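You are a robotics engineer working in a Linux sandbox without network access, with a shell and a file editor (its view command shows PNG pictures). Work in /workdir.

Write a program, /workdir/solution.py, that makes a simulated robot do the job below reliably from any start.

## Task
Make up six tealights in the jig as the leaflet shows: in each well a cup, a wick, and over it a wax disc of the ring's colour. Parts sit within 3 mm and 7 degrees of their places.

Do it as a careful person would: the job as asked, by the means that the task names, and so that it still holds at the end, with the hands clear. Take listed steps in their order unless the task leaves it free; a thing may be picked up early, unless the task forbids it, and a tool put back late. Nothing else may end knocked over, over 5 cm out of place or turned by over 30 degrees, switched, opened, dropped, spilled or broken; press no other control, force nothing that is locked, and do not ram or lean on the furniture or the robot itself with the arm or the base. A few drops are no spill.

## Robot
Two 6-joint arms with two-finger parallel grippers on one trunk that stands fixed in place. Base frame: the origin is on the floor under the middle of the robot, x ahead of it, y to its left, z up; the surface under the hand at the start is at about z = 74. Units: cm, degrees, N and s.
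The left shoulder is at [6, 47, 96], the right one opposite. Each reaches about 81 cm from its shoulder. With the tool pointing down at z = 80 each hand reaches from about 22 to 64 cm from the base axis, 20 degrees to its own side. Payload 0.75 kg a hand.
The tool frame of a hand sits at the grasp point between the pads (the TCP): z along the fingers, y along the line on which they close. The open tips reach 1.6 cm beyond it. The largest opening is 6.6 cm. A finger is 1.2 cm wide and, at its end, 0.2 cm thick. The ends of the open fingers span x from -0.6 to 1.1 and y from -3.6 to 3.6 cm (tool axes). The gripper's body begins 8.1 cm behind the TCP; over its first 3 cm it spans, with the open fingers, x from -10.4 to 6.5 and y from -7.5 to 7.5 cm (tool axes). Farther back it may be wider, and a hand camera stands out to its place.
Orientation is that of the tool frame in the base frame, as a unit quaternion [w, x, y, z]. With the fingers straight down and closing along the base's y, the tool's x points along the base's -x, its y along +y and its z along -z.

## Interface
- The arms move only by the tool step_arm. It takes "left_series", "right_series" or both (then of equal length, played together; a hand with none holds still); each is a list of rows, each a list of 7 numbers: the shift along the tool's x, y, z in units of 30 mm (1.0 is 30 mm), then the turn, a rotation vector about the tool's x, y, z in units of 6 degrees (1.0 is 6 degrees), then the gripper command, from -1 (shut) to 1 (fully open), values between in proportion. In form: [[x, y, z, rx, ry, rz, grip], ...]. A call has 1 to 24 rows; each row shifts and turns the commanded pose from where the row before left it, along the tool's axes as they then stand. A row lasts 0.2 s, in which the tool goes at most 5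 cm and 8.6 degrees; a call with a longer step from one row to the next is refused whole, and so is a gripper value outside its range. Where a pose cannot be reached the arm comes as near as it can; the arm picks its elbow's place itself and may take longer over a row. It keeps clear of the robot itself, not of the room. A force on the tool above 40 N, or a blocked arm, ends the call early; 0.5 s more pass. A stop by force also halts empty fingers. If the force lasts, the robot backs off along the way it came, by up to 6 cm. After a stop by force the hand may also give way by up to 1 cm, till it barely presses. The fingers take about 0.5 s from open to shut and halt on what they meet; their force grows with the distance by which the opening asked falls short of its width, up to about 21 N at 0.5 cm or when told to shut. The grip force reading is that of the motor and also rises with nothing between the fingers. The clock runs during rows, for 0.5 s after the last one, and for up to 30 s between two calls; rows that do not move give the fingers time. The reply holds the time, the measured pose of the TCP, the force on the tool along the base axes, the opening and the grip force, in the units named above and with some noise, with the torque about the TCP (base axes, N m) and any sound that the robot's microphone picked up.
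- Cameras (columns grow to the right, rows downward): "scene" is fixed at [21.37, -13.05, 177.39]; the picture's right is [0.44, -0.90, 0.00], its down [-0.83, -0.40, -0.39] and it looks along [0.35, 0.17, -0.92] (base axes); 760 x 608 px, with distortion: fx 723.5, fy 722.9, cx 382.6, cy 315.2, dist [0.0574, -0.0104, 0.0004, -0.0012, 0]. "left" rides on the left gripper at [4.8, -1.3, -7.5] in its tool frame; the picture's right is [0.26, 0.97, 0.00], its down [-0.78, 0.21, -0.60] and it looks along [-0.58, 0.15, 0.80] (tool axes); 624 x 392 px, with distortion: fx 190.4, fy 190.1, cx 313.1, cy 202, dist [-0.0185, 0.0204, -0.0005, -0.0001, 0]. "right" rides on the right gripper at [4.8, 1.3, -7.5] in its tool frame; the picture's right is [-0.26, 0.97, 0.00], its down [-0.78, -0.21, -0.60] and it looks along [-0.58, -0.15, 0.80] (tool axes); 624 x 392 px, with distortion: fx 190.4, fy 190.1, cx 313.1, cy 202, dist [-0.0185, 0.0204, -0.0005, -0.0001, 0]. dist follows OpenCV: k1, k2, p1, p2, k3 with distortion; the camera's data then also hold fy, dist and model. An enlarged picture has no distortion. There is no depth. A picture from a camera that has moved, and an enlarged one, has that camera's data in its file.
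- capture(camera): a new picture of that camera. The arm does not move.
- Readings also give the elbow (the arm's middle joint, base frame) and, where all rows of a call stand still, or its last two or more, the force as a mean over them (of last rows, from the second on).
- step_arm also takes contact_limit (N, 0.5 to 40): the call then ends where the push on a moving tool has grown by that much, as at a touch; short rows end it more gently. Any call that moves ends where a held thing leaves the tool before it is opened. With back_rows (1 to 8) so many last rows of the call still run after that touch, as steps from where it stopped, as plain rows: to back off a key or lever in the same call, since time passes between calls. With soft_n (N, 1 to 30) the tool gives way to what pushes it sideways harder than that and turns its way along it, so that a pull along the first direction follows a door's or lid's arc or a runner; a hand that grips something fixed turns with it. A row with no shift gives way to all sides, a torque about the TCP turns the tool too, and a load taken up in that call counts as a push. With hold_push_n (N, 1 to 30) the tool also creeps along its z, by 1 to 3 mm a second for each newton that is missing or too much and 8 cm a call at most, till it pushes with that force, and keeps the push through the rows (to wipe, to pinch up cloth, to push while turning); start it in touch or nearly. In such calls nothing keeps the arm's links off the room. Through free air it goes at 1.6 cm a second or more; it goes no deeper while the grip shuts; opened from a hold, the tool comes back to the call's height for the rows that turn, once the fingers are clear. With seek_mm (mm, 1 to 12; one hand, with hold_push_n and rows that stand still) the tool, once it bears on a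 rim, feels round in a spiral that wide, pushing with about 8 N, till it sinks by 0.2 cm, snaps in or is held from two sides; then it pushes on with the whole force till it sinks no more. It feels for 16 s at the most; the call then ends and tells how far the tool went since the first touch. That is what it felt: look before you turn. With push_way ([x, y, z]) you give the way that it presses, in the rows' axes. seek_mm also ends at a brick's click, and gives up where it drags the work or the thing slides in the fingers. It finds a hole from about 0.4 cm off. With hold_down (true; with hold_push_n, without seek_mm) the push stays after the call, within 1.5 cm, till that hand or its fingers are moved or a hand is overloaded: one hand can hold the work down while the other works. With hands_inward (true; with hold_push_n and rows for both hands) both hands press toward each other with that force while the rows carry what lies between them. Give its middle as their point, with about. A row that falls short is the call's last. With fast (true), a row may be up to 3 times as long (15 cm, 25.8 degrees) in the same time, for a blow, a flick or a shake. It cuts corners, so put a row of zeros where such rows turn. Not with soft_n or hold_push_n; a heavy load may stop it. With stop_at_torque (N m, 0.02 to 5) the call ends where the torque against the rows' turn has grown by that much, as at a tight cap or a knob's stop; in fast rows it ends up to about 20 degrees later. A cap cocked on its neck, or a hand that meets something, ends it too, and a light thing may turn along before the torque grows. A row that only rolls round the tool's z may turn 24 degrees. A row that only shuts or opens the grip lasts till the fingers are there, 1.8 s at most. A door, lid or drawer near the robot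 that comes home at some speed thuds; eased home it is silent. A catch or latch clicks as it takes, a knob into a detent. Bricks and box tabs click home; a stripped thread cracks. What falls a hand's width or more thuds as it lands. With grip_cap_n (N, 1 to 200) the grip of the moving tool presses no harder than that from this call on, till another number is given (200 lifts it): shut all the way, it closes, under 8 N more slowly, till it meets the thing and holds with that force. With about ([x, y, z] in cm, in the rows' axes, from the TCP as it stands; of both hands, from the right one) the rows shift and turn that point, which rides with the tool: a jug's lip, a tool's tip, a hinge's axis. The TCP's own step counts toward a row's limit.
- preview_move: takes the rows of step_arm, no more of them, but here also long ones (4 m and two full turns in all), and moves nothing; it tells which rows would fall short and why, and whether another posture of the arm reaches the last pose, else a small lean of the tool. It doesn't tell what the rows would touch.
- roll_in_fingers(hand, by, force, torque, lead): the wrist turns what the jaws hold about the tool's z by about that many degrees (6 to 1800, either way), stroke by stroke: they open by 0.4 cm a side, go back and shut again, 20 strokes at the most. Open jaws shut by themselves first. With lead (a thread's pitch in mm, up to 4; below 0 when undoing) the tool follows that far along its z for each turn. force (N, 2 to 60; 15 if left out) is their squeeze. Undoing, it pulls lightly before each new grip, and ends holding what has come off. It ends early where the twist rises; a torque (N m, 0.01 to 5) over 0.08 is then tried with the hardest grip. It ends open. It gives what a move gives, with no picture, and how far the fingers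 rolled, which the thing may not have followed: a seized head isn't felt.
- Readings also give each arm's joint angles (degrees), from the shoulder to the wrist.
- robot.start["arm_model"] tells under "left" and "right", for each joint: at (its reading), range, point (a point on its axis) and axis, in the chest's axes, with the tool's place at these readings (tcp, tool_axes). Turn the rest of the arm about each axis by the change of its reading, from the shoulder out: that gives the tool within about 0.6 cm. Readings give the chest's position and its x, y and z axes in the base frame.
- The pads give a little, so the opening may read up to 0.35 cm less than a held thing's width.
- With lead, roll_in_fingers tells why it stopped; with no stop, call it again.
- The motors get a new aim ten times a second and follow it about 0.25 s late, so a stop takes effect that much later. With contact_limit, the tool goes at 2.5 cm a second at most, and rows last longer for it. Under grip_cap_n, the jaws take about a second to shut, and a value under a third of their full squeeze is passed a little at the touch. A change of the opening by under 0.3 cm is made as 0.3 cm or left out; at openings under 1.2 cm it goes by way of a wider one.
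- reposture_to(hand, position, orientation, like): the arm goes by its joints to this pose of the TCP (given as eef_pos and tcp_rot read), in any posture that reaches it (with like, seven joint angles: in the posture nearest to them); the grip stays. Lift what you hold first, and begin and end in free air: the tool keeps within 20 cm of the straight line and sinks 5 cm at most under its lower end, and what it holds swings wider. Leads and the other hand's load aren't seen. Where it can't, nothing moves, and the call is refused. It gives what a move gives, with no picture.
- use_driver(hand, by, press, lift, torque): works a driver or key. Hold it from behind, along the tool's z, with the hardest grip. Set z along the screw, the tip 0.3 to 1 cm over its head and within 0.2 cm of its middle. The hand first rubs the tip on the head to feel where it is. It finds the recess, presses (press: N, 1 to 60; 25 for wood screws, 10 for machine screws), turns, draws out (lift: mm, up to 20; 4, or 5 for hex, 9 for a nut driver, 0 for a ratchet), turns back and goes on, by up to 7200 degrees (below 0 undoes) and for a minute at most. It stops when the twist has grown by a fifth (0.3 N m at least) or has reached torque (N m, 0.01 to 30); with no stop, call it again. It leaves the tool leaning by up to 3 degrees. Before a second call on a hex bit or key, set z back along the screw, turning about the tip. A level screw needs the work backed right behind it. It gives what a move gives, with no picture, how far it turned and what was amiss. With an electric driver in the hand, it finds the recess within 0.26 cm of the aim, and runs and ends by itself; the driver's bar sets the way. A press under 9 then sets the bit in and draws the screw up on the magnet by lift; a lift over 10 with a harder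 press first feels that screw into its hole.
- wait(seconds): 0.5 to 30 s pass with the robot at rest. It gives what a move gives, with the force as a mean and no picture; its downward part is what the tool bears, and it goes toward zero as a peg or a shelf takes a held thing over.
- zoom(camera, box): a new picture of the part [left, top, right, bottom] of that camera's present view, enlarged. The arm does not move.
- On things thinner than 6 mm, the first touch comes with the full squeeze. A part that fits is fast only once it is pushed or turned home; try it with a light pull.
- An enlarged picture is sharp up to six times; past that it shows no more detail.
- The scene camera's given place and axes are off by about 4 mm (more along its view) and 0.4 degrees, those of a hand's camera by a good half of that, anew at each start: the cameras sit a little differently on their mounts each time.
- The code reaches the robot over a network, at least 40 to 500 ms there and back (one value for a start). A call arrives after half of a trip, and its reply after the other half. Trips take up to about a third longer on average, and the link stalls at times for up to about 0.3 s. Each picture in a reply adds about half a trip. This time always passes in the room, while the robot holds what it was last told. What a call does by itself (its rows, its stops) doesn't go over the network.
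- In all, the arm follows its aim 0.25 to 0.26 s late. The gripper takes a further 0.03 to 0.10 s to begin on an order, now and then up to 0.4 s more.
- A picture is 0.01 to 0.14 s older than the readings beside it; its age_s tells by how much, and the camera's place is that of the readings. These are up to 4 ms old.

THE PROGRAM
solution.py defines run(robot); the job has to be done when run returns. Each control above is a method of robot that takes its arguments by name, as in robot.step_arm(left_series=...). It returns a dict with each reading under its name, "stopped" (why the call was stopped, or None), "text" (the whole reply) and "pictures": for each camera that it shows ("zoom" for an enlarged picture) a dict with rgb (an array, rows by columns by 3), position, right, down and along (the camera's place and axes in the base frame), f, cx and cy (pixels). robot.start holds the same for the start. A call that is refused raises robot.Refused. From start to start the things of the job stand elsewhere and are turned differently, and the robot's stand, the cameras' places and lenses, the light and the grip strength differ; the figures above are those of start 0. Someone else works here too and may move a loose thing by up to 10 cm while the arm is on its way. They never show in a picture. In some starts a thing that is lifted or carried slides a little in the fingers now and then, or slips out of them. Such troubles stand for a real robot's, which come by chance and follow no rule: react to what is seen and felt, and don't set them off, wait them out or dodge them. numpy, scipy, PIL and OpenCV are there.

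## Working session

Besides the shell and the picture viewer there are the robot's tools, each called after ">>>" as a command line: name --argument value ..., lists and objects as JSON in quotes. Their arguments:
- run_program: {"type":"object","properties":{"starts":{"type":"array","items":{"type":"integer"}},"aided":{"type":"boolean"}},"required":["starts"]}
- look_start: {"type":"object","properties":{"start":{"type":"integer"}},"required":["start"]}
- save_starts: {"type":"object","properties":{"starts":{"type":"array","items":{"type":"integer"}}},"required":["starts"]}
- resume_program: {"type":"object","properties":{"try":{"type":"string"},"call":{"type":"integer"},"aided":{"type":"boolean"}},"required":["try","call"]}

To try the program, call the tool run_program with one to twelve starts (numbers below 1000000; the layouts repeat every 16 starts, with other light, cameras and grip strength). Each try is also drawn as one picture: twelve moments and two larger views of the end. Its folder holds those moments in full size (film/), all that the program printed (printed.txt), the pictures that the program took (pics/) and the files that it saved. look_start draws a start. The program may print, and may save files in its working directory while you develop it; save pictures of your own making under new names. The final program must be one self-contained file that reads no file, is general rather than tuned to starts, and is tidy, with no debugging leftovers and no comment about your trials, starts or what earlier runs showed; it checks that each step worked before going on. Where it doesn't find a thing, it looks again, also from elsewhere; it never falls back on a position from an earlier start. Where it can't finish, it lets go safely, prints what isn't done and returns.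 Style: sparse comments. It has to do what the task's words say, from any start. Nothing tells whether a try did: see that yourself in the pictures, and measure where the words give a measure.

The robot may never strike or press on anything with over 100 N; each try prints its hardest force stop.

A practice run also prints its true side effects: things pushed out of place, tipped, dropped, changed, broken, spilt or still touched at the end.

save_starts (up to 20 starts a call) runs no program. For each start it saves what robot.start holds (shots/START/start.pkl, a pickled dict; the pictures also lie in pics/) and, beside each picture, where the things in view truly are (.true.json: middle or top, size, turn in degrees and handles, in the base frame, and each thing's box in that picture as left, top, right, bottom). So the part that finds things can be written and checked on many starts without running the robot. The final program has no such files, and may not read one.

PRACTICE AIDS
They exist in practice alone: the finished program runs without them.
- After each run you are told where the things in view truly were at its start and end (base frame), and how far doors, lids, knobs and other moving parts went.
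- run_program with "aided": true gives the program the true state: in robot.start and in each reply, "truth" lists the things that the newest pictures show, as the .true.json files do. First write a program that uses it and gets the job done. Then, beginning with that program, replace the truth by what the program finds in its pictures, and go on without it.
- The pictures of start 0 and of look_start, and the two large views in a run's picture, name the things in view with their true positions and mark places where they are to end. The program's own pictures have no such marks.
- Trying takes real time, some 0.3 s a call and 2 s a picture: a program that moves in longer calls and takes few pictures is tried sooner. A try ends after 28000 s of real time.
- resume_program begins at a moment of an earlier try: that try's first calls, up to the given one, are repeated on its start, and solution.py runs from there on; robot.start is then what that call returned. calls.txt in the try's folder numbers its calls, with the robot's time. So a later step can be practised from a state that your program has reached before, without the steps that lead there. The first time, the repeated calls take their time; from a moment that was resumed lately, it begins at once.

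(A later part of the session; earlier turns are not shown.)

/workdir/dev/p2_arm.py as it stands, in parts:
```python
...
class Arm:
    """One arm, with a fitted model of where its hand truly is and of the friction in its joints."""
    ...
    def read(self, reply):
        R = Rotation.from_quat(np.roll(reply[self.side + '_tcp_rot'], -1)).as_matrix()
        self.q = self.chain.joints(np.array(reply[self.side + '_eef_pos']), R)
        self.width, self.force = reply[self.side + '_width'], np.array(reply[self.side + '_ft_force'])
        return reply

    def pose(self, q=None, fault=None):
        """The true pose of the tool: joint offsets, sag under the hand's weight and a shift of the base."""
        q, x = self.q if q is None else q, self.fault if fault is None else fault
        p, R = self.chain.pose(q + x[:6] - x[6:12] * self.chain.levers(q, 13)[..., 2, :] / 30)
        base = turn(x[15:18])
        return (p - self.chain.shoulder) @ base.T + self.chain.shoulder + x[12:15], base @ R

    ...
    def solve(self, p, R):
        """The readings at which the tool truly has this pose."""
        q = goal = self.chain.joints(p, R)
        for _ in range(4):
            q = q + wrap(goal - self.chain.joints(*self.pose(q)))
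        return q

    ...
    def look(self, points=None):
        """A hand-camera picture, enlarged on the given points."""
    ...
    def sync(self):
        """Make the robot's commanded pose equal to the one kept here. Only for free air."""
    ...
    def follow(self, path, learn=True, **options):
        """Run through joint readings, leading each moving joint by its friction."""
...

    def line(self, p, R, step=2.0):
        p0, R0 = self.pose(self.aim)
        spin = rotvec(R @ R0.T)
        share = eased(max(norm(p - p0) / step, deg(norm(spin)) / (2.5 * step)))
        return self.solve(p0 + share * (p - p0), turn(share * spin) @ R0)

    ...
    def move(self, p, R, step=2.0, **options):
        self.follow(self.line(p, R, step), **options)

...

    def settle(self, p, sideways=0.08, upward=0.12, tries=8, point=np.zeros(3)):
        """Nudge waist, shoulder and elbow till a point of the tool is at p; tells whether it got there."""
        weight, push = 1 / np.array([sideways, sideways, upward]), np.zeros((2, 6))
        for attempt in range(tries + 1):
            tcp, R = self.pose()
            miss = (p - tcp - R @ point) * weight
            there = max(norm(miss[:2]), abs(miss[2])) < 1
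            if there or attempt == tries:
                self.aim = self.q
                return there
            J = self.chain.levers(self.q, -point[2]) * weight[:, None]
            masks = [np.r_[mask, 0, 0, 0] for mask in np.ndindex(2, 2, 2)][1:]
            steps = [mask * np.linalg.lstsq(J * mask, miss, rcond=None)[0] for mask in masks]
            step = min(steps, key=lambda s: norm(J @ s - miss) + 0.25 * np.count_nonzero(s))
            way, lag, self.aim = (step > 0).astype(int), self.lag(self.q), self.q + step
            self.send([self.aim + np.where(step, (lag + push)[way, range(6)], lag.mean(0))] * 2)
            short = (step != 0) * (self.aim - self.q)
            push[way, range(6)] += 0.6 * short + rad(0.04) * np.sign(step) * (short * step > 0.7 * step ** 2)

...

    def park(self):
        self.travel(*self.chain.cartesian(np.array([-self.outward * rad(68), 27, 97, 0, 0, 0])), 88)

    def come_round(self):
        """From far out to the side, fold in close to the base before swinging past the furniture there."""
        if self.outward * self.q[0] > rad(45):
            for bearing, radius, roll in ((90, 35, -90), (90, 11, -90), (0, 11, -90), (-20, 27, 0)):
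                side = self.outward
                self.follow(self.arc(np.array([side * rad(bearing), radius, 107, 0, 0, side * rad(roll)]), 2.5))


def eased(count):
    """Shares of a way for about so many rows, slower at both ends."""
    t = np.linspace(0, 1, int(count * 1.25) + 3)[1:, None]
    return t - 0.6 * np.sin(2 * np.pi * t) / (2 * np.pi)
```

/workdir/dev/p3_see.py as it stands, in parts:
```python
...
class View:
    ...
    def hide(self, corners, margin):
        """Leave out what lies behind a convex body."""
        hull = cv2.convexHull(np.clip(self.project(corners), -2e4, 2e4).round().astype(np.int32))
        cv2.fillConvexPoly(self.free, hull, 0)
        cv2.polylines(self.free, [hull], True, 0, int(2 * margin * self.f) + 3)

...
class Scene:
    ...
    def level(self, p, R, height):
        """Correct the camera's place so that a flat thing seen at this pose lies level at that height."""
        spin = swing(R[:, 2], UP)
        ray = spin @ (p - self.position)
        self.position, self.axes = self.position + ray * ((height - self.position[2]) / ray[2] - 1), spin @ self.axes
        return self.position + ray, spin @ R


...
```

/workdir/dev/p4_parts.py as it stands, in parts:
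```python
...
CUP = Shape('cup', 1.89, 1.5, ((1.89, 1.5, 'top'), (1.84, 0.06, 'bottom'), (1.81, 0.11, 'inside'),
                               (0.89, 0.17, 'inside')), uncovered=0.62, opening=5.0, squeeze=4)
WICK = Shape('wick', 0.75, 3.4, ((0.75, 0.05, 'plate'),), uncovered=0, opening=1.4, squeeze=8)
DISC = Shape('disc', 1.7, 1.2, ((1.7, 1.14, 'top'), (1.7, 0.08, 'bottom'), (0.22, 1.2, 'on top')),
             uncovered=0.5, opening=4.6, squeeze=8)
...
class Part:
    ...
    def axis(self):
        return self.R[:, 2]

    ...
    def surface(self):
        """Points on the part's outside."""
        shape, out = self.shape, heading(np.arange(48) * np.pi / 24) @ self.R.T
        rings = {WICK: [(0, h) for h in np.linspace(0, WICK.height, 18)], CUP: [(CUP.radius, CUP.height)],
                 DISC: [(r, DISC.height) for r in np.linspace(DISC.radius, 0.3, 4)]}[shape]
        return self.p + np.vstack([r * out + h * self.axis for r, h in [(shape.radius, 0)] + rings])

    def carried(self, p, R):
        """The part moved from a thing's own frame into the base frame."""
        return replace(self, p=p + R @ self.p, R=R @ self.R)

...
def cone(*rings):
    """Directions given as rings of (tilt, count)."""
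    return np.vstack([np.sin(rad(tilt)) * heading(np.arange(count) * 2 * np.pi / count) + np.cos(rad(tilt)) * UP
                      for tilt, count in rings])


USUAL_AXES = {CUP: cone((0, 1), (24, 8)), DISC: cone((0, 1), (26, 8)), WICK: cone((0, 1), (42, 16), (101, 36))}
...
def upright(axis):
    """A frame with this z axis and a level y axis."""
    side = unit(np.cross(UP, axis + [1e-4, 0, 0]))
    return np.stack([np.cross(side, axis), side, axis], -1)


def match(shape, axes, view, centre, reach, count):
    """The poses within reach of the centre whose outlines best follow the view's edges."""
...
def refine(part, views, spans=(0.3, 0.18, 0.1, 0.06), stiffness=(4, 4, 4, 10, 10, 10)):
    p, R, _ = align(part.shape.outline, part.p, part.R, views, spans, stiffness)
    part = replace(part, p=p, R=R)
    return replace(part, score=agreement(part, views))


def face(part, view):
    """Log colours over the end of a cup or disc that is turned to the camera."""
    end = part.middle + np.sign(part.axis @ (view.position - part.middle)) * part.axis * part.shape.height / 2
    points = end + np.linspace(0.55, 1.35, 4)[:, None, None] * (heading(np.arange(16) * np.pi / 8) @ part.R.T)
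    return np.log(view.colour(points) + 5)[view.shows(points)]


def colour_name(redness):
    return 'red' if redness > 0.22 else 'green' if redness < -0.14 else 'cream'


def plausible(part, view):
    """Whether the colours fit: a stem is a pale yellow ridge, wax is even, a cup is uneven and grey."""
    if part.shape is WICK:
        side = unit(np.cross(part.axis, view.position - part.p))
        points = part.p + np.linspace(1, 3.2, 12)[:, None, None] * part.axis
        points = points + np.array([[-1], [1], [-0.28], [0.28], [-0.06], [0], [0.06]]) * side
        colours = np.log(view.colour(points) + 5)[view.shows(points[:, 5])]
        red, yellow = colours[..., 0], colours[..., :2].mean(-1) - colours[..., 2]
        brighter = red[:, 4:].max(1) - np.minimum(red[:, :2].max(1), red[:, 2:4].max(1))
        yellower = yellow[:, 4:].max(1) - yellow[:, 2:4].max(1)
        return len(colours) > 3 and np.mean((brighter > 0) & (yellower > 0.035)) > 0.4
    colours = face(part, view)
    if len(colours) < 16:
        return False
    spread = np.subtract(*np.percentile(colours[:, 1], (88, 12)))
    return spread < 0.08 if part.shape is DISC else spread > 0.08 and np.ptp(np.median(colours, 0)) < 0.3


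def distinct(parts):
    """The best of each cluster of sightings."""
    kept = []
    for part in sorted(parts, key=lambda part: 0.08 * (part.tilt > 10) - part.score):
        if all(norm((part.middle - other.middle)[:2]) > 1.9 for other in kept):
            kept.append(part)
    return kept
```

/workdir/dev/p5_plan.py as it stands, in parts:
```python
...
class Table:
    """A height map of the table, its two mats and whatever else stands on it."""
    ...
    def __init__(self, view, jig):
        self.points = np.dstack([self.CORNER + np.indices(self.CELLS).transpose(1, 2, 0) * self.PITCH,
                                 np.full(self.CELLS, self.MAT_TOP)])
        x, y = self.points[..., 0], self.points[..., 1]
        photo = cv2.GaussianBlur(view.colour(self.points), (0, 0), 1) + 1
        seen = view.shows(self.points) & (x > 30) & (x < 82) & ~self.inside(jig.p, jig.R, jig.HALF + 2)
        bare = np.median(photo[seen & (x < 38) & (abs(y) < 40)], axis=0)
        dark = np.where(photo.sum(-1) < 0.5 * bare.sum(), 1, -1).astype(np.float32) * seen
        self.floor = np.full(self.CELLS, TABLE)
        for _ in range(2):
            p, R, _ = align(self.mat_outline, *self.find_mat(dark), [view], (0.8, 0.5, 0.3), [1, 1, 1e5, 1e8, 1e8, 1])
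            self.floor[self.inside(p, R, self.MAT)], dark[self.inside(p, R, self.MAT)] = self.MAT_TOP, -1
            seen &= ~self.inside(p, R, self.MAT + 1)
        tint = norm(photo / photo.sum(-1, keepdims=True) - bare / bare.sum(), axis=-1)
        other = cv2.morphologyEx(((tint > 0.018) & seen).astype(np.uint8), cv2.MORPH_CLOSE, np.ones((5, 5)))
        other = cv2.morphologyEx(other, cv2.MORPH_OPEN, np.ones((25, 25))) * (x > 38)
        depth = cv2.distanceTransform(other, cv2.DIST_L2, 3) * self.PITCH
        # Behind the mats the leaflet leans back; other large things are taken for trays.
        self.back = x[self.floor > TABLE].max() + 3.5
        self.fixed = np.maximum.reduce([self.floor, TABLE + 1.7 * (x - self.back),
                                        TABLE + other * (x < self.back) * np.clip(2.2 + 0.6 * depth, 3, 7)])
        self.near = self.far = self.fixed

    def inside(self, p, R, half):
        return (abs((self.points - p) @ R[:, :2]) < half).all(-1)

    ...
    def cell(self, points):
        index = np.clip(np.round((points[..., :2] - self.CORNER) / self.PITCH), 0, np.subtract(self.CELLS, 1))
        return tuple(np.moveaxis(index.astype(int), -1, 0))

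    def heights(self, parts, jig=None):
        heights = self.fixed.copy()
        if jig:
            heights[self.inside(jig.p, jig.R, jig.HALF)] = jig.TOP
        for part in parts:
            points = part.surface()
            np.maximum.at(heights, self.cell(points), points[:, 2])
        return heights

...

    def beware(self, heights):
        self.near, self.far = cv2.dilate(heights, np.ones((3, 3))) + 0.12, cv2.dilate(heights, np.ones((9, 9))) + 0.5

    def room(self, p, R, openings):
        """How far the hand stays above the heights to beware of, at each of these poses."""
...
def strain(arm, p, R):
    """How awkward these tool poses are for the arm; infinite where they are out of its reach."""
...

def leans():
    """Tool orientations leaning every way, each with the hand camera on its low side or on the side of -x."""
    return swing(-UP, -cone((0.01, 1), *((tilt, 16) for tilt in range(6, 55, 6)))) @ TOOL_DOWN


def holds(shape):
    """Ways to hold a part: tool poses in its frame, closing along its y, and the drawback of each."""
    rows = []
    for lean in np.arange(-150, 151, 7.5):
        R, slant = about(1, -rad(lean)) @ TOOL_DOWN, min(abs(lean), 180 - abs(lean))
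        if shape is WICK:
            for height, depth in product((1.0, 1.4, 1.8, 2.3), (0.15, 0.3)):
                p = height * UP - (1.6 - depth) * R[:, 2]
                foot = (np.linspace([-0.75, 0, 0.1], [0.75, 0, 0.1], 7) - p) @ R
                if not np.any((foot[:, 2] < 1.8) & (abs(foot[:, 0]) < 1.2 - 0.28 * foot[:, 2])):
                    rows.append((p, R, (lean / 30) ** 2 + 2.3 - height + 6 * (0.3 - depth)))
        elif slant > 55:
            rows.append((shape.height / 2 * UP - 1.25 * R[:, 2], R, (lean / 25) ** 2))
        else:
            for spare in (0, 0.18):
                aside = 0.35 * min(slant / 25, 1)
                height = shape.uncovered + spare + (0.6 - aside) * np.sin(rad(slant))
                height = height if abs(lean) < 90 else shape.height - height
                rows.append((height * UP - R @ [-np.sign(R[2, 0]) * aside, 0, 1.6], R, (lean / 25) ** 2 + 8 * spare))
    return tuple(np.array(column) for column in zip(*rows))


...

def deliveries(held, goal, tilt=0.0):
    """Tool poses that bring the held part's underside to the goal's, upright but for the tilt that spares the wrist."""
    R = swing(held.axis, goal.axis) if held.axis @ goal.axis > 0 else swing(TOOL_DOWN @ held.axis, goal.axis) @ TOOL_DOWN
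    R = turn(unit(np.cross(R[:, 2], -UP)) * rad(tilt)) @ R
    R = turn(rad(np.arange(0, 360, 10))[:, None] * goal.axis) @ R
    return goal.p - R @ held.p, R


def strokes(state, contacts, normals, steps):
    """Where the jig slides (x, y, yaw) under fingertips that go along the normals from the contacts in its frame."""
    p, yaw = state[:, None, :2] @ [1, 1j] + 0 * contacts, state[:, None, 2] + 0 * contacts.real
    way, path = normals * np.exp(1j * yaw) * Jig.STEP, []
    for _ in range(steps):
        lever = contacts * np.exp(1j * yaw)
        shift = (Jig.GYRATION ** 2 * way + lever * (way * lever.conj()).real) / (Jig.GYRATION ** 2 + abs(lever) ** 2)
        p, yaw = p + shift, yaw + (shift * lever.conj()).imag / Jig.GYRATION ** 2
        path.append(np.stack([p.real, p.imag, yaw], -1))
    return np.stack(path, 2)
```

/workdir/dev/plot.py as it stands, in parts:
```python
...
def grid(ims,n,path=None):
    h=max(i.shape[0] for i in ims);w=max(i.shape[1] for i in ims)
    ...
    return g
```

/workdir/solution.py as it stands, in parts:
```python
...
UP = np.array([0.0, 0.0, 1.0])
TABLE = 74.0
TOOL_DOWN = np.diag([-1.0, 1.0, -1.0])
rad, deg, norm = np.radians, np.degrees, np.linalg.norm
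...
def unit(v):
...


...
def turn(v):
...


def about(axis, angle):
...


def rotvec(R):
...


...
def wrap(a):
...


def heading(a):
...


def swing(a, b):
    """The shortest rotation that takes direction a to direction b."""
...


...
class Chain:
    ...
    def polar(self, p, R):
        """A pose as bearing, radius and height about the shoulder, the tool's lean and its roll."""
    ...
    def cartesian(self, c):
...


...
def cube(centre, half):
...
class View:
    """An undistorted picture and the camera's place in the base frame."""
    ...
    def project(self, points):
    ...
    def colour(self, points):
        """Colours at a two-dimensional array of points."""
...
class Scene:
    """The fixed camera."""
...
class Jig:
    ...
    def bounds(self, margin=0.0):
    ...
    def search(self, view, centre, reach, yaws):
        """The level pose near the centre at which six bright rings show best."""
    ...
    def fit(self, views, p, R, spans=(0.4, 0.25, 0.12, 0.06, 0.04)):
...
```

```bash
cd /workdir && python3 - <<'E'
s=open('dev/p5_plan.py').read()
s=s.replace("""        self.points = np.dstack([self.CORNER + np.indices""","""        self.jig = jig
        self.points = np.dstack([self.CORNER + np.indices""")
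s=s.replace("""        self.near = self.far = self.fixed
""","""        self.near = self.far = self.fixed
        self.sure = cv2.erode(self.floor, np.ones((5, 5)))
""")
a=s.index("    def heights(self"); b=s.index("    def beware(")
s=s[:a]+'''    def ground(self, points):
        """The height of what a part at these points surely rests on."""
        local = ((points - self.jig.p) @ self.jig.R)[..., :2]
        in_well = norm(local[..., None, :] - Jig.WELLS[:, :2], axis=-1).min(-1) < 2.3
        on_jig = (abs(local) < Jig.HALF - 0.4).all(-1)
        return np.where(on_jig, Jig.TOP - Jig.DEPTH * in_well, self.sure[self.cell(points)])

    def hover(self, part):
        points = part.surface()
        return (points[:, 2] - self.ground(points)).min()

    def rest(self, part, eye):
        """Slide the part along the line of sight till it lies on the ground."""
        ray = unit(part.middle - eye)
        for _ in range(2):
            part = replace(part, p=part.p - ray * self.hover(part) / ray[2])
        return part

    def heights(self, parts, with_jig=True):
        heights = self.fixed.copy()
        if with_jig:
            heights[self.inside(self.jig.p, self.jig.R, Jig.HALF)] = Jig.TOP
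        for part in parts:
            points = part.surface()
            np.maximum.at(heights, self.cell(points), points[:, 2])
        return heights

    def gaps(self, heights):
        """Distance from each cell to the nearest thing on the table or to its front edge."""
        free = (heights <= TABLE) & (self.points[..., 0] > 20)
        return cv2.distanceTransform(free.astype(np.uint8), cv2.DIST_L2, 5) * self.PITCH

'''+s[b:]
a=s.index("def leans():"); b=s.index("def holds(")
s=s[:a]+'''def leans(arm, p):
    """Tool orientations at this point that lean every way, with the hand camera toward the shoulder."""
    bearing = arm.chain.polar(p, TOOL_DOWN)[0]
    axes = cone((0.01, 1), *((tilt, 16) for tilt in range(6, 55, 6))) @ about(2, bearing).T
    return swing(UP, axes) @ about(2, bearing) @ TOOL_DOWN


'''+s[b:]
a=s.index("def deliveries(")
s=s[:a]+'''def deliveries(held, goal, tilt=0.0):
    """Tool poses that give the held part the goal's pose, but for a tilt that spares the wrist."""
    R = upright(goal.axis) @ upright(held.axis).T
    R = turn(unit(np.cross(R[:, 2], -UP)) * rad(tilt)) @ R
    R = turn(rad(np.arange(0, 360, 10))[:, None] * goal.axis) @ R
    return goal.p - R @ held.p, R


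def xy(z):
    return np.stack([z.real, z.imag], -1)


def slides(centre, yaw, contacts, ways, steps):
    """Where the jig goes, step by step, under a fingertip; plane vectors are complex numbers."""
    path, ways, gyration = [], ways * np.exp(1j * yaw) * Jig.STEP, Jig.GYRATION ** 2
    for _ in range(steps):
        lever = contacts * np.exp(1j * yaw)
        shift = (gyration * ways + lever * (ways * lever.conj()).real) / (gyration + abs(lever) ** 2)
        centre, yaw = centre + shift, yaw + (shift * lever.conj()).imag / gyration
        path.append((centre, yaw))
    return tuple(np.stack(column, -1) for column in zip(*path))


def handles(wells):
    """Where and which way a fingertip can push the jig: on its sides, and in the given wells."""
    rows = [(complex(*Jig.WELLS[well, :2]) + 2 * way, way, True)
            for well in wells for way in np.exp(1j * np.arange(16) * np.pi / 8)]
    for side, share, slant in product(range(4), np.linspace(-0.8, 0.8, 9), rad([-18, 0, 18])):
        out, half = 1j ** side, np.roll(Jig.HALF, side)
        rows.append((out * (half[0] + 1j * share * half[1]), -out * np.exp(1j * slant), False))
    return tuple(np.array(column) for column in zip(*rows))


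def next_stroke(table, gaps, shoulder, goal, remaining, wells):
    """The first stroke (point, way, length, in a well) of a cheap series that slides the jig to the goal."""
    contacts, ways, hooked = handles(wells)
    rim = xy(contacts[:0]).tolist() + [[x, y] for x, y in product(np.linspace(-1, 1, 21), np.linspace(-1, 1, 15))
                                       if max(abs(x), abs(y)) == 1]
    rim, lengths = np.array(rim) * Jig.HALF @ [1, 1j], Jig.STEP * np.arange(1, 9)
    centre, yaw, cost, first = np.array([[complex(*table.jig.p[:2])]]), np.array([[table.jig.yaw]]), np.zeros(1), None
    best = (np.inf, 0, 0)
    for _ in range(6):
        point, way = centre + contacts * np.exp(1j * yaw), ways * np.exp(1j * yaw)
        out = (point[..., None] + way[..., None] * lengths) - complex(*shoulder[:2])
        reach = np.maximum(abs(out), abs(point - complex(*shoulder[:2]))[..., None])
        against = np.maximum(-(way[..., None] * out.conj()).real / abs(out), 0)
        ramp = against * np.maximum(reach - np.where(hooked, 55, 47)[:, None], 0)
        blocked = (reach > 69) | (~hooked & (gaps[table.cell(xy(point - way))] < 1.2))[..., None]
        centres, yaws = slides(centre, yaw, contacts, ways, len(lengths))
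        gap = gaps[table.cell(xy(centres[..., None] + rim * np.exp(1j * yaws)[..., None]))].min(-1)
        total = cost[:, None, None] + 1 + (np.maximum(reach - 55, 0) / 12) ** 2 + (ramp / 8) ** 2 + 100 * blocked \\
            + np.cumsum(2 * np.maximum(0.7 + 0.12 * lengths - gap, 0) ** 2, -1)
        outlook = total + remaining(centres - goal[0], wrap(yaws - goal[1]))
        order = np.argsort(outlook, axis=None)[:400]
        spots = np.round(np.c_[xy(centres.flat[order]), 12 * yaws.flat[order]])
        picked = np.unravel_index(order[np.sort(np.unique(spots, axis=0, return_index=True)[1])[:14]], outlook.shape)
        first = np.c_[picked[1], picked[2]] if first is None else first[picked[0]]
        centre, yaw, cost = centres[picked][:, None], yaws[picked][:, None], total[picked]
        best = min(best, (2 * outlook[picked][0] - cost[0], *first[0]))
    point, way = (table.jig.R[:, :2] @ xy(z[best[1]]) for z in (contacts, ways))
    return table.jig.p + point, unit(way * [1, 1, 0]), lengths[best[2]], hooked[best[1]]
'''
s=s.replace("""    rim = xy(contacts[:0]).tolist() + [[x, y] for x, y in product(np.linspace(-1, 1, 21), np.linspace(-1, 1, 15))
                                       if max(abs(x), abs(y)) == 1]
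""","""    rim = [[x, y] for x, y in product(np.linspace(-1, 1, 21), np.linspace(-1, 1, 15)) if max(abs(x), abs(y)) == 1]
""")
open('dev/p5_plan.py','w').write(s)

s=open('dev/p2_arm.py').read()
a=s.index("    def line(self"); b=s.index("    def settle(")
s=s[:a]+'''    def move(self, points, R, step=2.0, **options):
        """Go straight to each point in turn."""
        path, (p0, R0) = [], self.pose(self.aim)
        for p in np.reshape(points, (-1, 3)):
            spin = rotvec(R @ R0.T)
            share = eased(max(norm(p - p0) / step, deg(norm(spin)) / (2.5 * step)))
            path.extend(self.solve(p0 + share * (p - p0), turn(share * spin) @ R0))
            p0, R0 = p, R
        self.follow(path, **options)

    def sweep(self, stops, step=3.5):
        """Go round the shoulder through poses in polar form."""
        path, start = [], self.chain.polar(*self.pose(self.aim))
        for stop in stops:
            p, R = self.chain.cartesian(np.linspace(start, stop, 20))
            length = norm(np.diff(p, axis=0), axis=1).sum()
            spin = deg(norm(rotvec(R[1:] @ np.swapaxes(R[:-1], 1, 2)), axis=1)).sum()
            share = eased(max(length / step, spin / (2 * step)))
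            path.extend(self.solve(*self.chain.cartesian(start + share * (stop - start))))
            start = stop
        self.follow(path)

    def travel(self, p, R, height=84.0):
        """Rise to the height, swing round and come down on the pose."""
        start, end = self.chain.polar(*self.pose(self.aim)), self.chain.polar(p, R)
        self.sweep([np.r_[c[:2], height, c[3:]] for c in (start, end) if c[2] < height - 0.3] + [end])

'''+s[b:]
a=s.index("    def park(self"); b=s.index("def eased(")
s=s[:a]+'''    def park(self):
        self.travel(*self.chain.cartesian(np.array([-self.outward * rad(66), 22, 98, 0, 0, 0])), 88)

    def come_round(self):
        """From far out to the side, fold in close to the base before swinging past the furniture there."""
        if self.outward * self.q[0] > rad(45):
            for bearing, radius, roll in ((90, 35, -90), (90, 11, -90), (0, 11, -90), (-20, 27, 0)):
                self.sweep([np.array([self.outward * rad(bearing), radius, 107, 0, 0, self.outward * rad(roll)])], 2.5)


'''+s[b:]
open('dev/p2_arm.py','w').write(s)

s=open('dev/p4_parts.py').read()
s=s.replace("""    return spread < 0.08 if part.shape is DISC else spread > 0.08 and np.ptp(np.median(colours, 0)) < 0.3
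""","""    if part.shape is DISC:
        return spread < 0.08
    bright = np.exp(np.percentile(colours[:, 1], 70)) > 0.45 * np.percentile(view.image[::8, ::8, 1], 90)
    return bright and spread > 0.08 and np.ptp(np.median(colours, 0)) < 0.3
""")
open('dev/p4_parts.py','w').write(s)
E
cat > dev/p6_job.py <<'E'


# ---------------------------------------------------------------- the job

class Lost(Exception):
    """A thing is not where it was expected, or cannot be handled there."""


class Bench:
    """What is known of the work place, and the ways of looking at it."""

    def __init__(self, robot):
        self.arms, self.busy = [Arm(robot, side) for side in ('left', 'right')], None
        self.scene, self.jig, self.table = Scene(robot), Jig(), None
        self.loose, self.doubted, self.colours = [], [], []
        self.stacks = [{} for _ in Jig.WELLS]

    @property
    def placed(self):
        return [part.carried(self.jig.p, self.jig.R) for stack in self.stacks for part in stack.values()]

    def use(self, arm):
        if self.busy not in (None, arm):
            self.busy.park()
        self.busy = arm

    def nearest_arm(self, p):
        return min(self.arms, key=lambda arm: norm(p - arm.chain.shoulder))

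    def lookout(self, arm, p):
        """The least tilted pose from which the hand camera looks down on what lies under this point."""
        R = leans(arm, p)
        cost = strain(arm, np.tile(p, (len(R), 1)), R)
        if np.isinf(cost.min()):
            back = unit((arm.chain.shoulder - p) * [1, 1, 0])
            return self.lookout(arm, p + 2 * back)
        return p, R[cost.argmin()]

    def fit_jig(self, view, p, R, extra=(), **options):
        view = replace(view, free=view.free.copy())
        for part in [part.carried(p, R) for stack in self.stacks for part in stack.values()] + list(extra):
            view.hide(part.surface(), 0.01)
        return self.jig.fit([view], p, R, **options)

    def find_jig(self):
        """Find the jig with the scene camera, which the first sight of it also sets level."""
        self.use(None)
        middle, first = np.array([46, 0, TABLE]), self.jig.p is None
        view = self.scene.look(cube(middle, np.array([28, 30, 0])))
        p, R, _ = self.jig.search(view, middle, 22, rad(np.arange(-90, 90, 1.5)) + (0 if first else self.jig.yaw))
        view = self.scene.look(cube(p, np.array([11, 11, 0])))
        p, R, quality = self.fit_jig(view, p, R)
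        if quality < 0.25:
            raise Lost('the jig is not in sight')
        if first:
            rings = (p + Jig.WELLS @ R.T)[:, None] + 2.45 * heading(np.arange(24) * np.pi / 12)
            redness = np.median(-np.diff(np.log(view.colour(rings) + 5))[..., 0], 1)
            self.white = np.median(redness)
            self.colours = [colour_name(value - self.white) for value in redness]
            p, R = self.scene.level(p, R, Jig.TOP)
        self.jig.p, self.jig.R = np.r_[p[:2], Jig.TOP], about(2, np.arctan2(R[1, 0], R[0, 0]))

    def sight_jig(self, arm, reach, twist):
        """The jig's pose as the hand camera sees it, and that view."""
        view = arm.look(self.jig.bounds(1 + reach / 2))
        p, R, spans = self.jig.p, self.jig.R, (0.4, 0.25, 0.12, 0.06, 0.04)
        if reach:
            p, R, _ = self.jig.search(view, p, reach, self.jig.yaw + rad(np.arange(-twist, twist + 1)))
            spans = (0.8, 0.6) + spans
        p, R, quality = self.fit_jig(view, p, R, spans=spans)
        return (p, R, view) if quality > 0.3 else None

    def calibrate(self, arm, count):
        """Fit the arm's model to views of the jig from different postures."""
        self.use(arm)
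        arm.sightings, arm.opening = [], 6.6
        bearing, radius = arm.chain.polar(self.jig.p, TOOL_DOWN)[:2]
        for aside, back, z, lean, tilt, roll in (
                (0, 2, 88, 0, 0, 0), (0, 6, 86, 0, 20, 0), (3, 3, 85, 0, 0, 50), (-3, 3, 85, 0, 0, -50),
                (4, 4, 85, 20, 10, 10), (-4, 4, 85, -20, 10, -10), (0, 8, 84, 0, 40, 0), (0, 2, 86, 0, 0, 100),
                (0, 2, 86, 0, 0, -100), (0, -5, 84, 0, 10, 0))[:count]:
            tilt = max(tilt, 3.2 * (radius - back - 55))
            arm.travel(*arm.chain.cartesian(np.array([bearing + rad(aside), radius - back, z, *rad([lean, -tilt, roll])])))
            sight = self.sight_jig(arm, 4 * (len(arm.sightings) < 2), 8)
            if sight:
                p, R, view = sight
                spin = self.jig.R @ R.T
                arm.sightings.append((arm.q, self.jig.p + spin @ (view.position - p), spin @ view.axes))
                arm.calibrate()
        if len(arm.sightings) < 0.7 * count:
            raise Lost('the hand camera does not find the jig')

    def sift(self, view, centre, reach):
        """The parts that a view shows near the centre."""
        found = []
        for shape in (CUP, WICK, DISC):
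            for guess in match(shape, USUAL_AXES[shape], view, centre, reach, 30 if shape is WICK else 8):
                part = self.table.rest(guess, view.position)
                if guess.score < 0.15 or self.table.fixed[self.table.cell(part.p)] > TABLE + 3.4:
                    continue
                part = self.table.rest(refine(part, [view], stiffness=(4, 4, 400, 30, 30, 30)), view.position)
                if part.score > 0.35 and plausible(part, view):
                    found.append(self.coloured(part, view))
        return found

    def coloured(self, part, view):
        if part.shape is DISC:
            return replace(part, colour=colour_name(np.median(-np.diff(face(part, view))[:, 0]) - self.white))
        return part

    def adopt(self, found):
        """Keep the likeliest sightings, as many of each kind as are still to be placed."""
        wells = [well for well, stack in zip(self.jig.wells, self.stacks) if stack]
        found = [replace(part, score=part.score - 0.2 * sum(norm(part.middle - spot) < 1.5 for spot in self.doubted))
                 for part in found if all(norm((part.middle - well)[:2]) > 2 for well in wells)]
        found = distinct(found)
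        self.loose = [part for shape in (CUP, WICK, DISC) for part in
                      [part for part in found if part.shape is shape][:len(self.lacking(shape))]]

    def lacking(self, shape):
        return [well for well, stack in enumerate(self.stacks) if shape not in stack]

    def survey(self):
        self.find_jig()
        if self.table is None:
            self.table = Table(self.scene.look(cube(np.array([52, 0, TABLE]), np.array([24, 56, 0]))), self.jig)
        found = []
        for x, y in product((31, 48, 65), np.arange(-42.5, 45, 17)):
            centre = np.array([x, y, TABLE + 1.5])
            found += self.sift(self.scene.look(cube(centre, np.array([11, 11, 1.5]))), centre, 12.5)
        self.adopt(found)
E
cat > dev/p7_do.py <<'E'


class Job(Bench):
    """The handling."""

    def shove(self, arm, goal, tolerance, twist):
        """Slide the jig with a fingertip till it is at the goal (place, yaw) within the tolerances."""
        def remaining(offset, turned):
            return np.maximum(abs(offset) - tolerance / 2, 0) / 3.5 + np.maximum(deg(abs(turned)) - twist / 2, 0) / 12

        self.use(arm)
        goal = complex(*goal[0][:2]), goal[1]
        for _ in range(18):
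            if abs(complex(*self.jig.p[:2]) - goal[0]) < tolerance and deg(abs(wrap(self.jig.yaw - goal[1]))) < twist:
                return True
            gaps = self.table.gaps(self.table.heights(self.loose, with_jig=False))
            self.stroke(arm, *next_stroke(self.table, gaps, arm.chain.shoulder, goal, remaining, self.lacking(CUP)))
            self.follow_jig(arm)
        return False

    def stroke(self, arm, point, way, length, hooked):
        start = point - (1.8 if hooked else 1.3) * way
        end, R = point + length * way, leans(arm, point)
        low = (0.6 * abs(R[:, 2, 0]) + 0.2 * abs(R[:, 2, 1]) - (0.5 if hooked else 1.3))[:, None] * UP - 1.6 * R[..., 2]
        self.table.beware(self.table.heights(self.loose + self.placed, with_jig=False))
        cost = sum(strain(arm, p + low, R) + 40 * np.maximum(-self.table.room(p + low, R, [0]), 0) for p in (start, end))
        k = np.argmin(cost + (np.maximum((0 if hooked else 0.35) - R[..., 2] @ way, 0) / 0.2) ** 2)
        start, end, R, arm.opening = start + low[k], end + low[k], R[k], 0.0
        arm.travel(start + 4 * UP, R, 82)
        arm.move(start + 0.3 * UP, R)
        arm.settle(start, 0.3, 0.1, 3)
        try:
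            arm.move(end, R, 0.6, learn=False)
        except Stopped:
            pass
        back = arm.pose()[0] - 0.8 * way
        arm.move([back, back + 4 * UP], R, learn=False)

    def follow_jig(self, arm):
        arm.opening = 6.6
        arm.travel(*self.lookout(arm, self.jig.p + 9 * UP), 82)
        sight = self.sight_jig(arm, 8, 35)
        if sight:
            self.jig.p, self.jig.R = sight[0], about(2, np.arctan2(sight[1][1, 0], sight[1][0, 0]))
        else:
            self.find_jig()
            self.use(arm)
E
cat > dev/dbg.py <<'E'


# ---- development only
import pickle, time, json
np.set_printoptions(precision=2, suppress=True, linewidth=200)
LOG = []
def pack(v):
    if isinstance(v, View): return ('view', cv2.imencode('.jpg', np.clip(v.image + .5, 0, 255).astype(np.uint8), [1, 97, cv2.IMWRITE_JPEG_SAMPLING_FACTOR, cv2.IMWRITE_JPEG_SAMPLING_FACTOR_444])[1], v.position, v.axes, v.f, v.centre, np.packbits(v.free))
    if isinstance(v, Part): return ('part', v.shape.name, v.p, v.R, v.score, v.colour)
    if isinstance(v, list): return [pack(x) for x in v]
    return v
def keep(tag, **kw):
    LOG.append((tag, {k: pack(v) for k, v in kw.items()}))
def dump():
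    pickle.dump(LOG, open('log.pkl', 'wb'))
def say(*a):
    print('%4d %5.0f' % (len(LOG), NOW[0]), *[('%.2f' % x if isinstance(x, (float, np.floating)) else x) for x in a])
NOW = [0, None]
def wrapm(cls, name, after):
    f = getattr(cls, name)
    def g(self, *a, **k):
        r = f(self, *a, **k); after(self, r, *a, **k); return r
    setattr(cls, name, g)
def _read(s, r, *a): NOW[0] = r.get('t', NOW[0]); NOW[1] = r
wrapm(Arm, 'read', _read)
wrapm(Arm, 'look', lambda s, v, *a: keep('look', v=v, side=s.side, tool=s.pose(), width=s.width, t=NOW[0]))
wrapm(Scene, 'look', lambda s, v, *a: keep('scene', v=v))
Part.__repr__ = lambda s: '<%s%s %s t%.0f@%.0f s%.2f>' % (s.colour[:1], s.shape.name, s.p, s.tilt, deg(np.arctan2(s.axis[1], s.axis[0])), s.score)
def truth(robot):
    return robot.capture(camera='scene').get('truth')
E
cat > dev/ld.py <<'E'
import pickle,sys,glob,time,numpy as np,cv2
sys.path.insert(0,'/workdir/dev')
from plot import *
import os
for f in sorted(glob.glob('/workdir/dev/p[0-9]_*.py')): exec(compile(open(f).read(),f,'exec'))
np.set_printoptions(precision=2,suppress=True,linewidth=220)
Part.__repr__ = lambda s: '<%s%s %s t%.0f@%.0f s%.2f>' % (s.colour[:1], s.shape.name, s.p, s.tilt, deg(np.arctan2(s.axis[1], s.axis[0])), s.score)
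def unpack(v):
    if isinstance(v,list): return [unpack(x) for x in v]
    if isinstance(v,tuple) and len(v) and isinstance(v[0],str):
        if v[0]=='part': return Part({'cup':CUP,'wick':WICK,'disc':DISC}[v[1]],*v[2:])
        if v[0]=='view':
            im=v[1] if v[1].ndim==3 else cv2.imdecode(v[1],1); sh=im.shape[:2]
            return View(im.astype(np.float32),*v[2:6],np.unpackbits(v[6])[:sh[0]*sh[1]].reshape(sh) if len(v)>6 else np.pad(np.ones(np.subtract(sh,6),np.uint8),3))
    return v
class Log:
    def __init__(s,run): s.L=pickle.load(open(glob.glob(f'/workdir/runs/{run}*/log.pkl')[0],'rb'))
    def __len__(s): return len(s.L)
    def __getitem__(s,i): return {k:unpack(v) for k,v in s.L[i][1].items()}
    def tags(s,t): return [i for i,x in enumerate(s.L) if x[0]==t]
load=Log
def bgr(v,g=0.7): return np.ascontiguousarray((255*(np.clip(v.image,0,255)/255)**g).astype(np.uint8)[...,::-1])
def dots(im,v,P,c=(0,0,255),r=1):
    for u in v.project(np.reshape(P,(-1,3))): cv2.circle(im,(int(round(u[0]*8)),int(round(u[1]*8))),r*8,c,-1,cv2.LINE_AA,3)
    return im
def label(im,t): cv2.putText(im,str(t),(3,14),0,.45,(0,255,255)); return im
E
cat > dev/e11.py <<'E'
def run(robot):
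  try:
    job=Job(robot)
    for a in job.arms: a.sync(); a.come_round(); a.park()
    job.survey(); T=truth(robot); say('jig',job.jig.p,deg(job.jig.yaw),job.colours,T[0]['centre'],T[0]['yaw'])
    keep('survey',parts=job.loose,T=T,fixed=job.table.fixed.astype(np.float16))
    for p in job.loose: say(p,'%.2f'%min(norm(np.array(t['centre'])-p.middle) for t in T))
    arm=job.nearest_arm(job.jig.p); home=job.jig.p,job.jig.yaw
    wrapm(Bench,'sight_jig',lambda s,r,*a: say('sight',*((r[0]-s.jig.p,deg(rotvec(r[1]@s.jig.R.T))) if r else ())))
    job.calibrate(arm,4)
    def moved(s,r,*a,**k):
        if k.get('learn') is False and len(a)==3: say('  pushed: short',s.pose(s.aim)[0]-s.pose()[0],'F',s.force)
    wrapm(Arm,'move',moved)
    def stroked(s,r,arm,point,way,length,hooked):
        c,y=slides(0j,0.,complex(*(point-s.jig.p)[:2]),complex(*way[:2]),int(length/Jig.STEP+.5))
        say('stroke',point,way[:2],length,hooked,'tool z',arm.pose()[1][:,2],'expect',xy(c[-1]),deg(y[-1]))
    wrapm(Job,'stroke',stroked)
    say(job.shove(arm,(np.array([33,0]),home[1]),2,20),job.jig.p,deg(job.jig.yaw))
    p=job.jig.p; job.find_jig(); T=truth(robot); say('jig',job.jig.p,deg(job.jig.yaw),T[0]['centre'],T[0]['yaw'])
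    job.use(arm)
    for R in (about(1,-rad(50))@TOOL_DOWN, about(2,-arm.outward*rad(90))@about(1,-rad(0))@TOOL_DOWN, about(2,-arm.outward*rad(45))@about(0,rad(50))@TOOL_DOWN):
        arm.travel(np.array([42,arm.outward*15,88.]),R); keep('hand',v=job.scene.look(cube(arm.pose()[0]-6*R[:,2],11)),tool=arm.pose(),width=arm.width)
    job.stacks=[{CUP:Part(CUP,w-0.65*UP,np.eye(3))} for w in Jig.WELLS]
    job.follow_jig(arm)
    say(job.shove(arm,home,1.5,8),job.jig.p,deg(job.jig.yaw))
    job.use(None)
  finally: dump()
E
cat > build.sh <<'E'
#!/bin/sh
cd /workdir; cat dev/p[0-9]_*.py > solution.py
if [ -n "$1" ]; then cat dev/dbg.py dev/$1.py >> solution.py; fi
python3 -m py_compile solution.py
E
chmod +x build.sh; ./build.sh e11
```

```text
(no output)
```

>>> run_program --starts '[3]' --aided true

```text
start 3: the program ran to its end; ended at 491 s after 218 calls; force stops 0; side effects: none; picture: runs/016_start3/film.png
truly, at the start (base frame, cm): tealight jig middle [56.7, -4.0, 75.1], turned 180.0 degrees; tealight cup middle [45.8, 30.9, 75.6], turned -90.0 degrees; wick middle [65.8, 37.2, 74.4], turned -148.0 degrees; cream wax disc middle [58.2, -20.0, 75.5], turned 164.0 degrees; tealight cup middle [41.5, 12.0, 75.3], turned -83.0 degrees; wick middle [66.8, 10.8, 74.4], turned -146.0 degrees; red wax disc middle [49.0, -21.1, 75.5], turned -92.0 degrees; tealight cup middle [62.0, 12.4, 75.4], turned 71.0 degrees; wick middle [60.1, 34.2, 76.6], turned 172.0 degrees; green wax disc middle [55.5, -31.1, 75.5], turned -100.0 degrees; tealight cup middle [55.7, 32.2, 75.6], turned 10.0 degrees; wick middle [59.7, -28.6, 76.6], turned 174.0 degrees; red wax disc middle [63.1, -34.2, 75.5], turned -113.0 degrees; tealight cup middle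 [66.7, 28.0, 75.6], turned 53.0 degrees; wick middle [66.1, -39.1, 76.6], turned 109.0 degrees; green wax disc middle [66.9, -17.3, 75.3], turned 14.0 degrees
truly, at the end (base frame, cm): tealight jig middle [55.7, -4.8, 75.1], turned 178.0 degrees; tealight cup middle [45.8, 30.9, 75.6], turned -90.0 degrees; wick middle [65.8, 37.2, 74.4], turned -148.0 degrees; cream wax disc middle [58.2, -20.0, 75.5], turned 164.0 degrees; tealight cup middle [41.5, 12.0, 75.3], turned -83.0 degrees; wick middle [66.8, 10.8, 74.4], turned -146.0 degrees; red wax disc middle [49.0, -21.1, 75.5], turned -92.0 degrees; tealight cup middle [62.0, 12.4, 75.4], turned 71.0 degrees; wick middle [60.1, 34.2, 76.6], turned 172.0 degrees; green wax disc middle [55.5, -31.1, 75.5], turned -100.0 degrees; tealight cup middle [55.7, 32.2, 75.6], turned 10.0 degrees; wick middle [59.7, -28.6, 76.6], turned 174.0 degrees; red wax disc middle [63.1, -34.2, 75.5], turned -113.0 degrees; tealight cup middle [66.7, 28.0, 75.6], turned 53.0 degrees; wick middle [66.1, -39.1, 76.6], turned 109.0 degrees; green wax disc middle [66.9, -17.3, 75.3], turned 14.0 degrees
ort [-0.06  0.14  0.04] F [ 8.8  9.4 -4.5]
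  48   299 stroke [45.09 -9.34 76.21] [-1.    0.01] 6.00 True tool z [ 0.    0.01 -1.  ] expect [-5.64 -1.1 ] -7.47
  49   302 sight
  51   321   pushed: short [0.   0.15 0.15] F [ 8.5  9.2 -4.3]
  51   324 stroke [44.58 -9.42 76.2 ] [-1.    0.01] 6.00 True tool z [-0. -0. -1.] expect [-5.65 -1.07] -7.47
  52   327 sight [-0.16 -0.06  0.  ] [-0.02 -0.   -0.28]
  52   339   pushed: short [-0.1  -0.15  0.07] F [ 8.1  9.7 -4.6]
  52   341 stroke [44.41 -9.44 76.2 ] [-1.    0.02] 6.00 True tool z [ 0. -0. -1.] expect [-5.65 -1.05] -7.47
  53   344 sight [-0.43 -0.08 -0.01] [-0.08  0.03 -0.69]
  53   356   pushed: short [-0.09  0.01  0.05] F [ 9.   9.1 -3.9]
  53   358 stroke [43.94 -9.42 76.19] [-1.    0.03] 6.00 True tool z [ 0.  0. -1.] expect [-5.67 -0.98] -7.47
  54   361 sight [-0.09 -0.03  0.03] [ 0.06 -0.02 -0.09]
  54   372   pushed: short [ 0.01  0.01 -0.08] F [ 3.9  5.9 -5.5]
  54   374 stroke [43.85 -9.43 76.22] [-1.    0.03] 6.00 True tool z [ 0. -0. -1.] expect [-5.67 -0.97] -7.47
  55   377 sight [-0.15 -0.05 -0.03] [-0.   -0.01 -0.23]
  55   389   pushed: short [-0.08 -0.14  0.03] F [ 6.7  7.7 -4.9]
  55   391 stroke [43.69 -9.44 76.19] [-1.    0.03] 6.00 True tool z [ 0. -0. -1.] expect [-5.67 -0.95] -7.47
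  56   394 sight [-0.37 -0.1   0.02] [-0.04 -0.05 -0.39]
  56   405   pushed: short [ 0.06 -0.01  0.01] F [ 8.4 11.7 -4.4]
  56   408 stroke [43.57 -2.89 76.21] [-1.    0.04] 6.00 True tool z [ 0.03  0.11 -0.99] expect [-5.58  1.38] 7.47
  57   410 sight [-0.23 -0.03 -0.01] [-0.02 -0.01  0.8 ]
  57   423   pushed: short [-0.01 -0.07  0.1 ] F [ 9.1 11.5 -4.3]
  57   425 stroke [43.29 -3.04 76.2 ] [-1.    0.03] 6.00 True tool z [ 0.04  0.1  -0.99] expect [-5.6  1.3] 7.47
  58   428 sight [-0.21 -0.09 -0.01] [ 0.01 -0.05  0.84]
  58   428 False [51.59 -6.67 76.19] -0.75
  60   434 jig [51.59 -6.63 76.2 ] -0.70 [51.5, -6.3, 75.1] 180.00
  67   455 sight [ 0.03 -0.05 -0.03] [-0.04  0.18  0.01]
  67   466   pushed: short [ 1.13 -0.35  0.61] F [-16.2  -9.    4.6]
  67   468 stroke [ 41.37 -10.69  76.17] [0.95 0.3 ] 5.25 False tool z [ 0.46  0.2  -0.86] expect [4.89 1.86] 1.68
  68   471 sight [4.16 0.58 0.01] [-0.29  0.14  3.35]
  68   480   pushed: short [-0.47  0.99  0.27] F [ -6.4 -11.7   4.5]
  68   482 stroke [ 47.95 -13.37  76.18] [-0.05  1.  ] 2.25 False tool z [ 0.24  0.43 -0.87] expect [0.74 1.26] -6.94
  69   485 sight [0.08 1.05 0.02] [-0.13  0.28 -4.56]
  69   485 True [55.86 -5.04 76.2 ] -1.91
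```

```bash
cd /workdir && head -60 runs/016_start3/printed.txt; cat > /tmp/h.py <<'E'
exec(open('/workdir/dev/ld.py').read())
L=load('016_start3'); ims=[]
for i in L.tags('hand'):
    d=L[i]; v=d['v']; p,R=d['tool']; im=bgr(v,0.6)
    dots(im,v,p+BODY_POINTS@R.T); 
    for s in (-1,1): dots(im,v,p+((FINGER_POINTS+[0,d['width']/2,0])*[1,s,1])@R.T,(0,255,255))
    ims.append(cv2.resize(im,None,fx=.85,fy=.85))
grid(ims,3,'/tmp/a.png')
E
python3 /tmp/h.py
```

```text
  21    10 jig [56.84 -4.29 76.2 ] -0.74 ['cream', 'green', 'green', 'red', 'red', 'cream'] [56.7, -4.0, 75.1] 180.00
  22    10 <cup [50.3  13.09 74.94] t1@80 s0.74> 8.88
  22    10 <cup [55.97 31.86 74.91] t0@166 s0.71> 0.43
  22    10 <cup [46.08 30.61 74.92] t1@149 s0.69> 0.40
  22    10 <cup [41.88 11.96 74.71] t22@-112 s0.73> 0.42
  22    10 <cup [66.94 27.63 74.91] t0@-39 s0.64> 0.45
  22    10 <cup [62.16 12.33 74.81] t25@-90 s0.72> 0.43
  22    10 <wick [ 66.12 -39.46  74.9 ] t0@157 s0.73> 0.36
  22    10 <wick [ 59.79 -28.97  74.91] t0@157 s0.70> 0.37
  22    10 <wick [60.38 33.89 74.91] t1@-63 s0.69> 0.44
  22    10 <wick [ 68.41 -28.75  74.91] t1@171 s0.67> 7.68
  22    10 <wick [66.02 35.12 74.74] t101@88 s0.69> 0.49
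  22    10 <wick [67.01 12.42 74.73] t102@-90 s0.64> 0.23
  22    10 <cdisc [ 58.26 -20.28  74.9 ] t0@59 s0.94> 0.29
  22    10 <rdisc [ 63.15 -34.52  74.91] t0@-164 s0.93> 0.33
  22    10 <gdisc [ 55.58 -31.37  74.92] t1@-138 s0.93> 0.29
  22    10 <cdisc [ 48.94 -28.4   75.18] t10@167 s0.93> 7.19
  22    10 <rdisc [ 49.27 -21.36  75.19] t10@-173 s0.92> 0.43
  22    10 <gdisc [ 67.03 -17.98  74.84] t30@89 s0.85> 0.41
  23    47 sight [-0.64  0.41  0.3 ] [ 3.43  2.33 -2.71]
  24    49 sight [0.04 0.09 0.06] [0.1  0.01 0.03]
  25    53 sight [-0.05  0.2   0.  ] [ 0.36 -0.06  0.15]
  26    59 sight [-0.   -0.01  0.01] [-0.   -0.    0.03]
  26    73   pushed: short [0.05 0.05 0.08] F [10.3  9.4 -4.5]
  26    76 stroke [48.2  -7.48 76.2 ] [-1.    0.01] 6.00 True tool z [ 0.    0.1  -0.99] expect [-5.65 -1.07] -7.47
  27    79 sight
  29   100   pushed: short [-0.12  0.1   0.07] F [10.3  8.8 -3.9]
  29   102 stroke [47.73 -7.55 76.2 ] [-1.    0.02] 6.00 True tool z [ 0.    0.1  -0.99] expect [-5.66 -1.03] -7.47
  30   105 sight
  32   124   pushed: short [-0.22  0.08 -0.01] F [10.5  9.8 -5. ]
  32   126 stroke [47.44 -8.34 76.2 ] [-0.93 -0.36] 6.00 True tool z [-0. -0. -1.] expect [-5.53 -2.3 ] -1.15
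  33   129 sight
  35   149   pushed: short [-0.16  0.13  0.08] F [ 9.9  9.3 -4.5]
  35   152 stroke [47.35 -8.51 76.2 ] [-0.93 -0.36] 6.00 True tool z [-0.   -0.01 -1.  ] expect [-5.52 -2.34] -1.15
  36   154 sight [ 6.12 -0.44  0.04] [ 0.05 -0.08  0.72]
  36   166   pushed: short [-0.16  0.19  0.15] F [13.3  9.4 -4.4]
  36   168 stroke [53.37 -8.29 76.24] [-1.    0.01] 6.00 True tool z [ 0.01  0.2  -0.98] expect [-5.65 -1.08] -7.47
  37   171 sight
  39   192   pushed: short [-0.07  0.09  0.05] F [ 9.2  9.4 -4.5]
  39   194 stroke [46.4  -8.99 76.2 ] [-0.94 -0.35] 6.00 True tool z [-0.  0. -1.] expect [-5.54 -2.29] -1.15
  40   198 sight
  42   217   pushed: short [-0.17  0.07  0.06] F [ 9.9  8.9 -4.5]
  42   220 stroke [46.23 -9.23 76.2 ] [-0.93 -0.36] 6.00 True tool z [-0. -0. -1.] expect [-5.52 -2.33] -1.15
  43   222 sight
  45   245   pushed: short [-0.12  0.07  0.02] F [ 7.9  8.5 -3.9]
  45   247 stroke [45.69 -8.91 76.2 ] [-1.    0.01] 6.00 True tool z [ 0. -0. -1.] expect [-5.65 -1.08] -7.47
  46   250 sight [-0.3  -0.12  0.01] [-0.01 -0.02 -0.36]
  46   264   pushed: short [-0.07  0.12  0.12] F [ 9.2  8.  -3.6]
  46   266 stroke [45.5  -9.75 76.21] [-0.93 -0.37] 6.00 True tool z [-0.    0.01 -1.  ] expect [-5.51 -2.37] -1.15
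  47   269 sight [-0.18 -0.14 -0.02] [ 0.03 -0.05  0.34]
  47   280   pushed: short [-0.13  0.16 -0.  ] F [ 8.4  8.8 -4.3]
  47   282 stroke [45.34 -9.94 76.2 ] [-0.93 -0.37] 6.00 True tool z [ 0.  0. -1.] expect [-5.49 -2.4 ] -1.15
  48   285 sight [-0.13 -0.13  0.01] [ 0.03 -0.06  0.28]
  48   296   pushed: short [-0.06  0.14  0.04] F [ 8.8  9.4 -4.5]
  48   299 stroke [45.09 -9.34 76.21] [-1.    0.01] 6.00 True tool z [ 0.    0.01 -1.  ] expect [-5.64 -1.1 ] -7.47
  49   302 sight
  51   321   pushed: short [0.   0.15 0.15] F [ 8.5  9.2 -4.3]
  51   324 stroke [44.58 -9.42 76.2 ] [-1.    0.01] 6.00 True tool z [-0. -0. -1.] expect [-5.65 -1.07] -7.47
  52   327 sight [-0.16 -0.06  0.  ] [-0.02 -0.   -0.28]
  52   339   pushed: short [-0.1  -0.15  0.07] F [ 8.1  9.7 -4.6]
```

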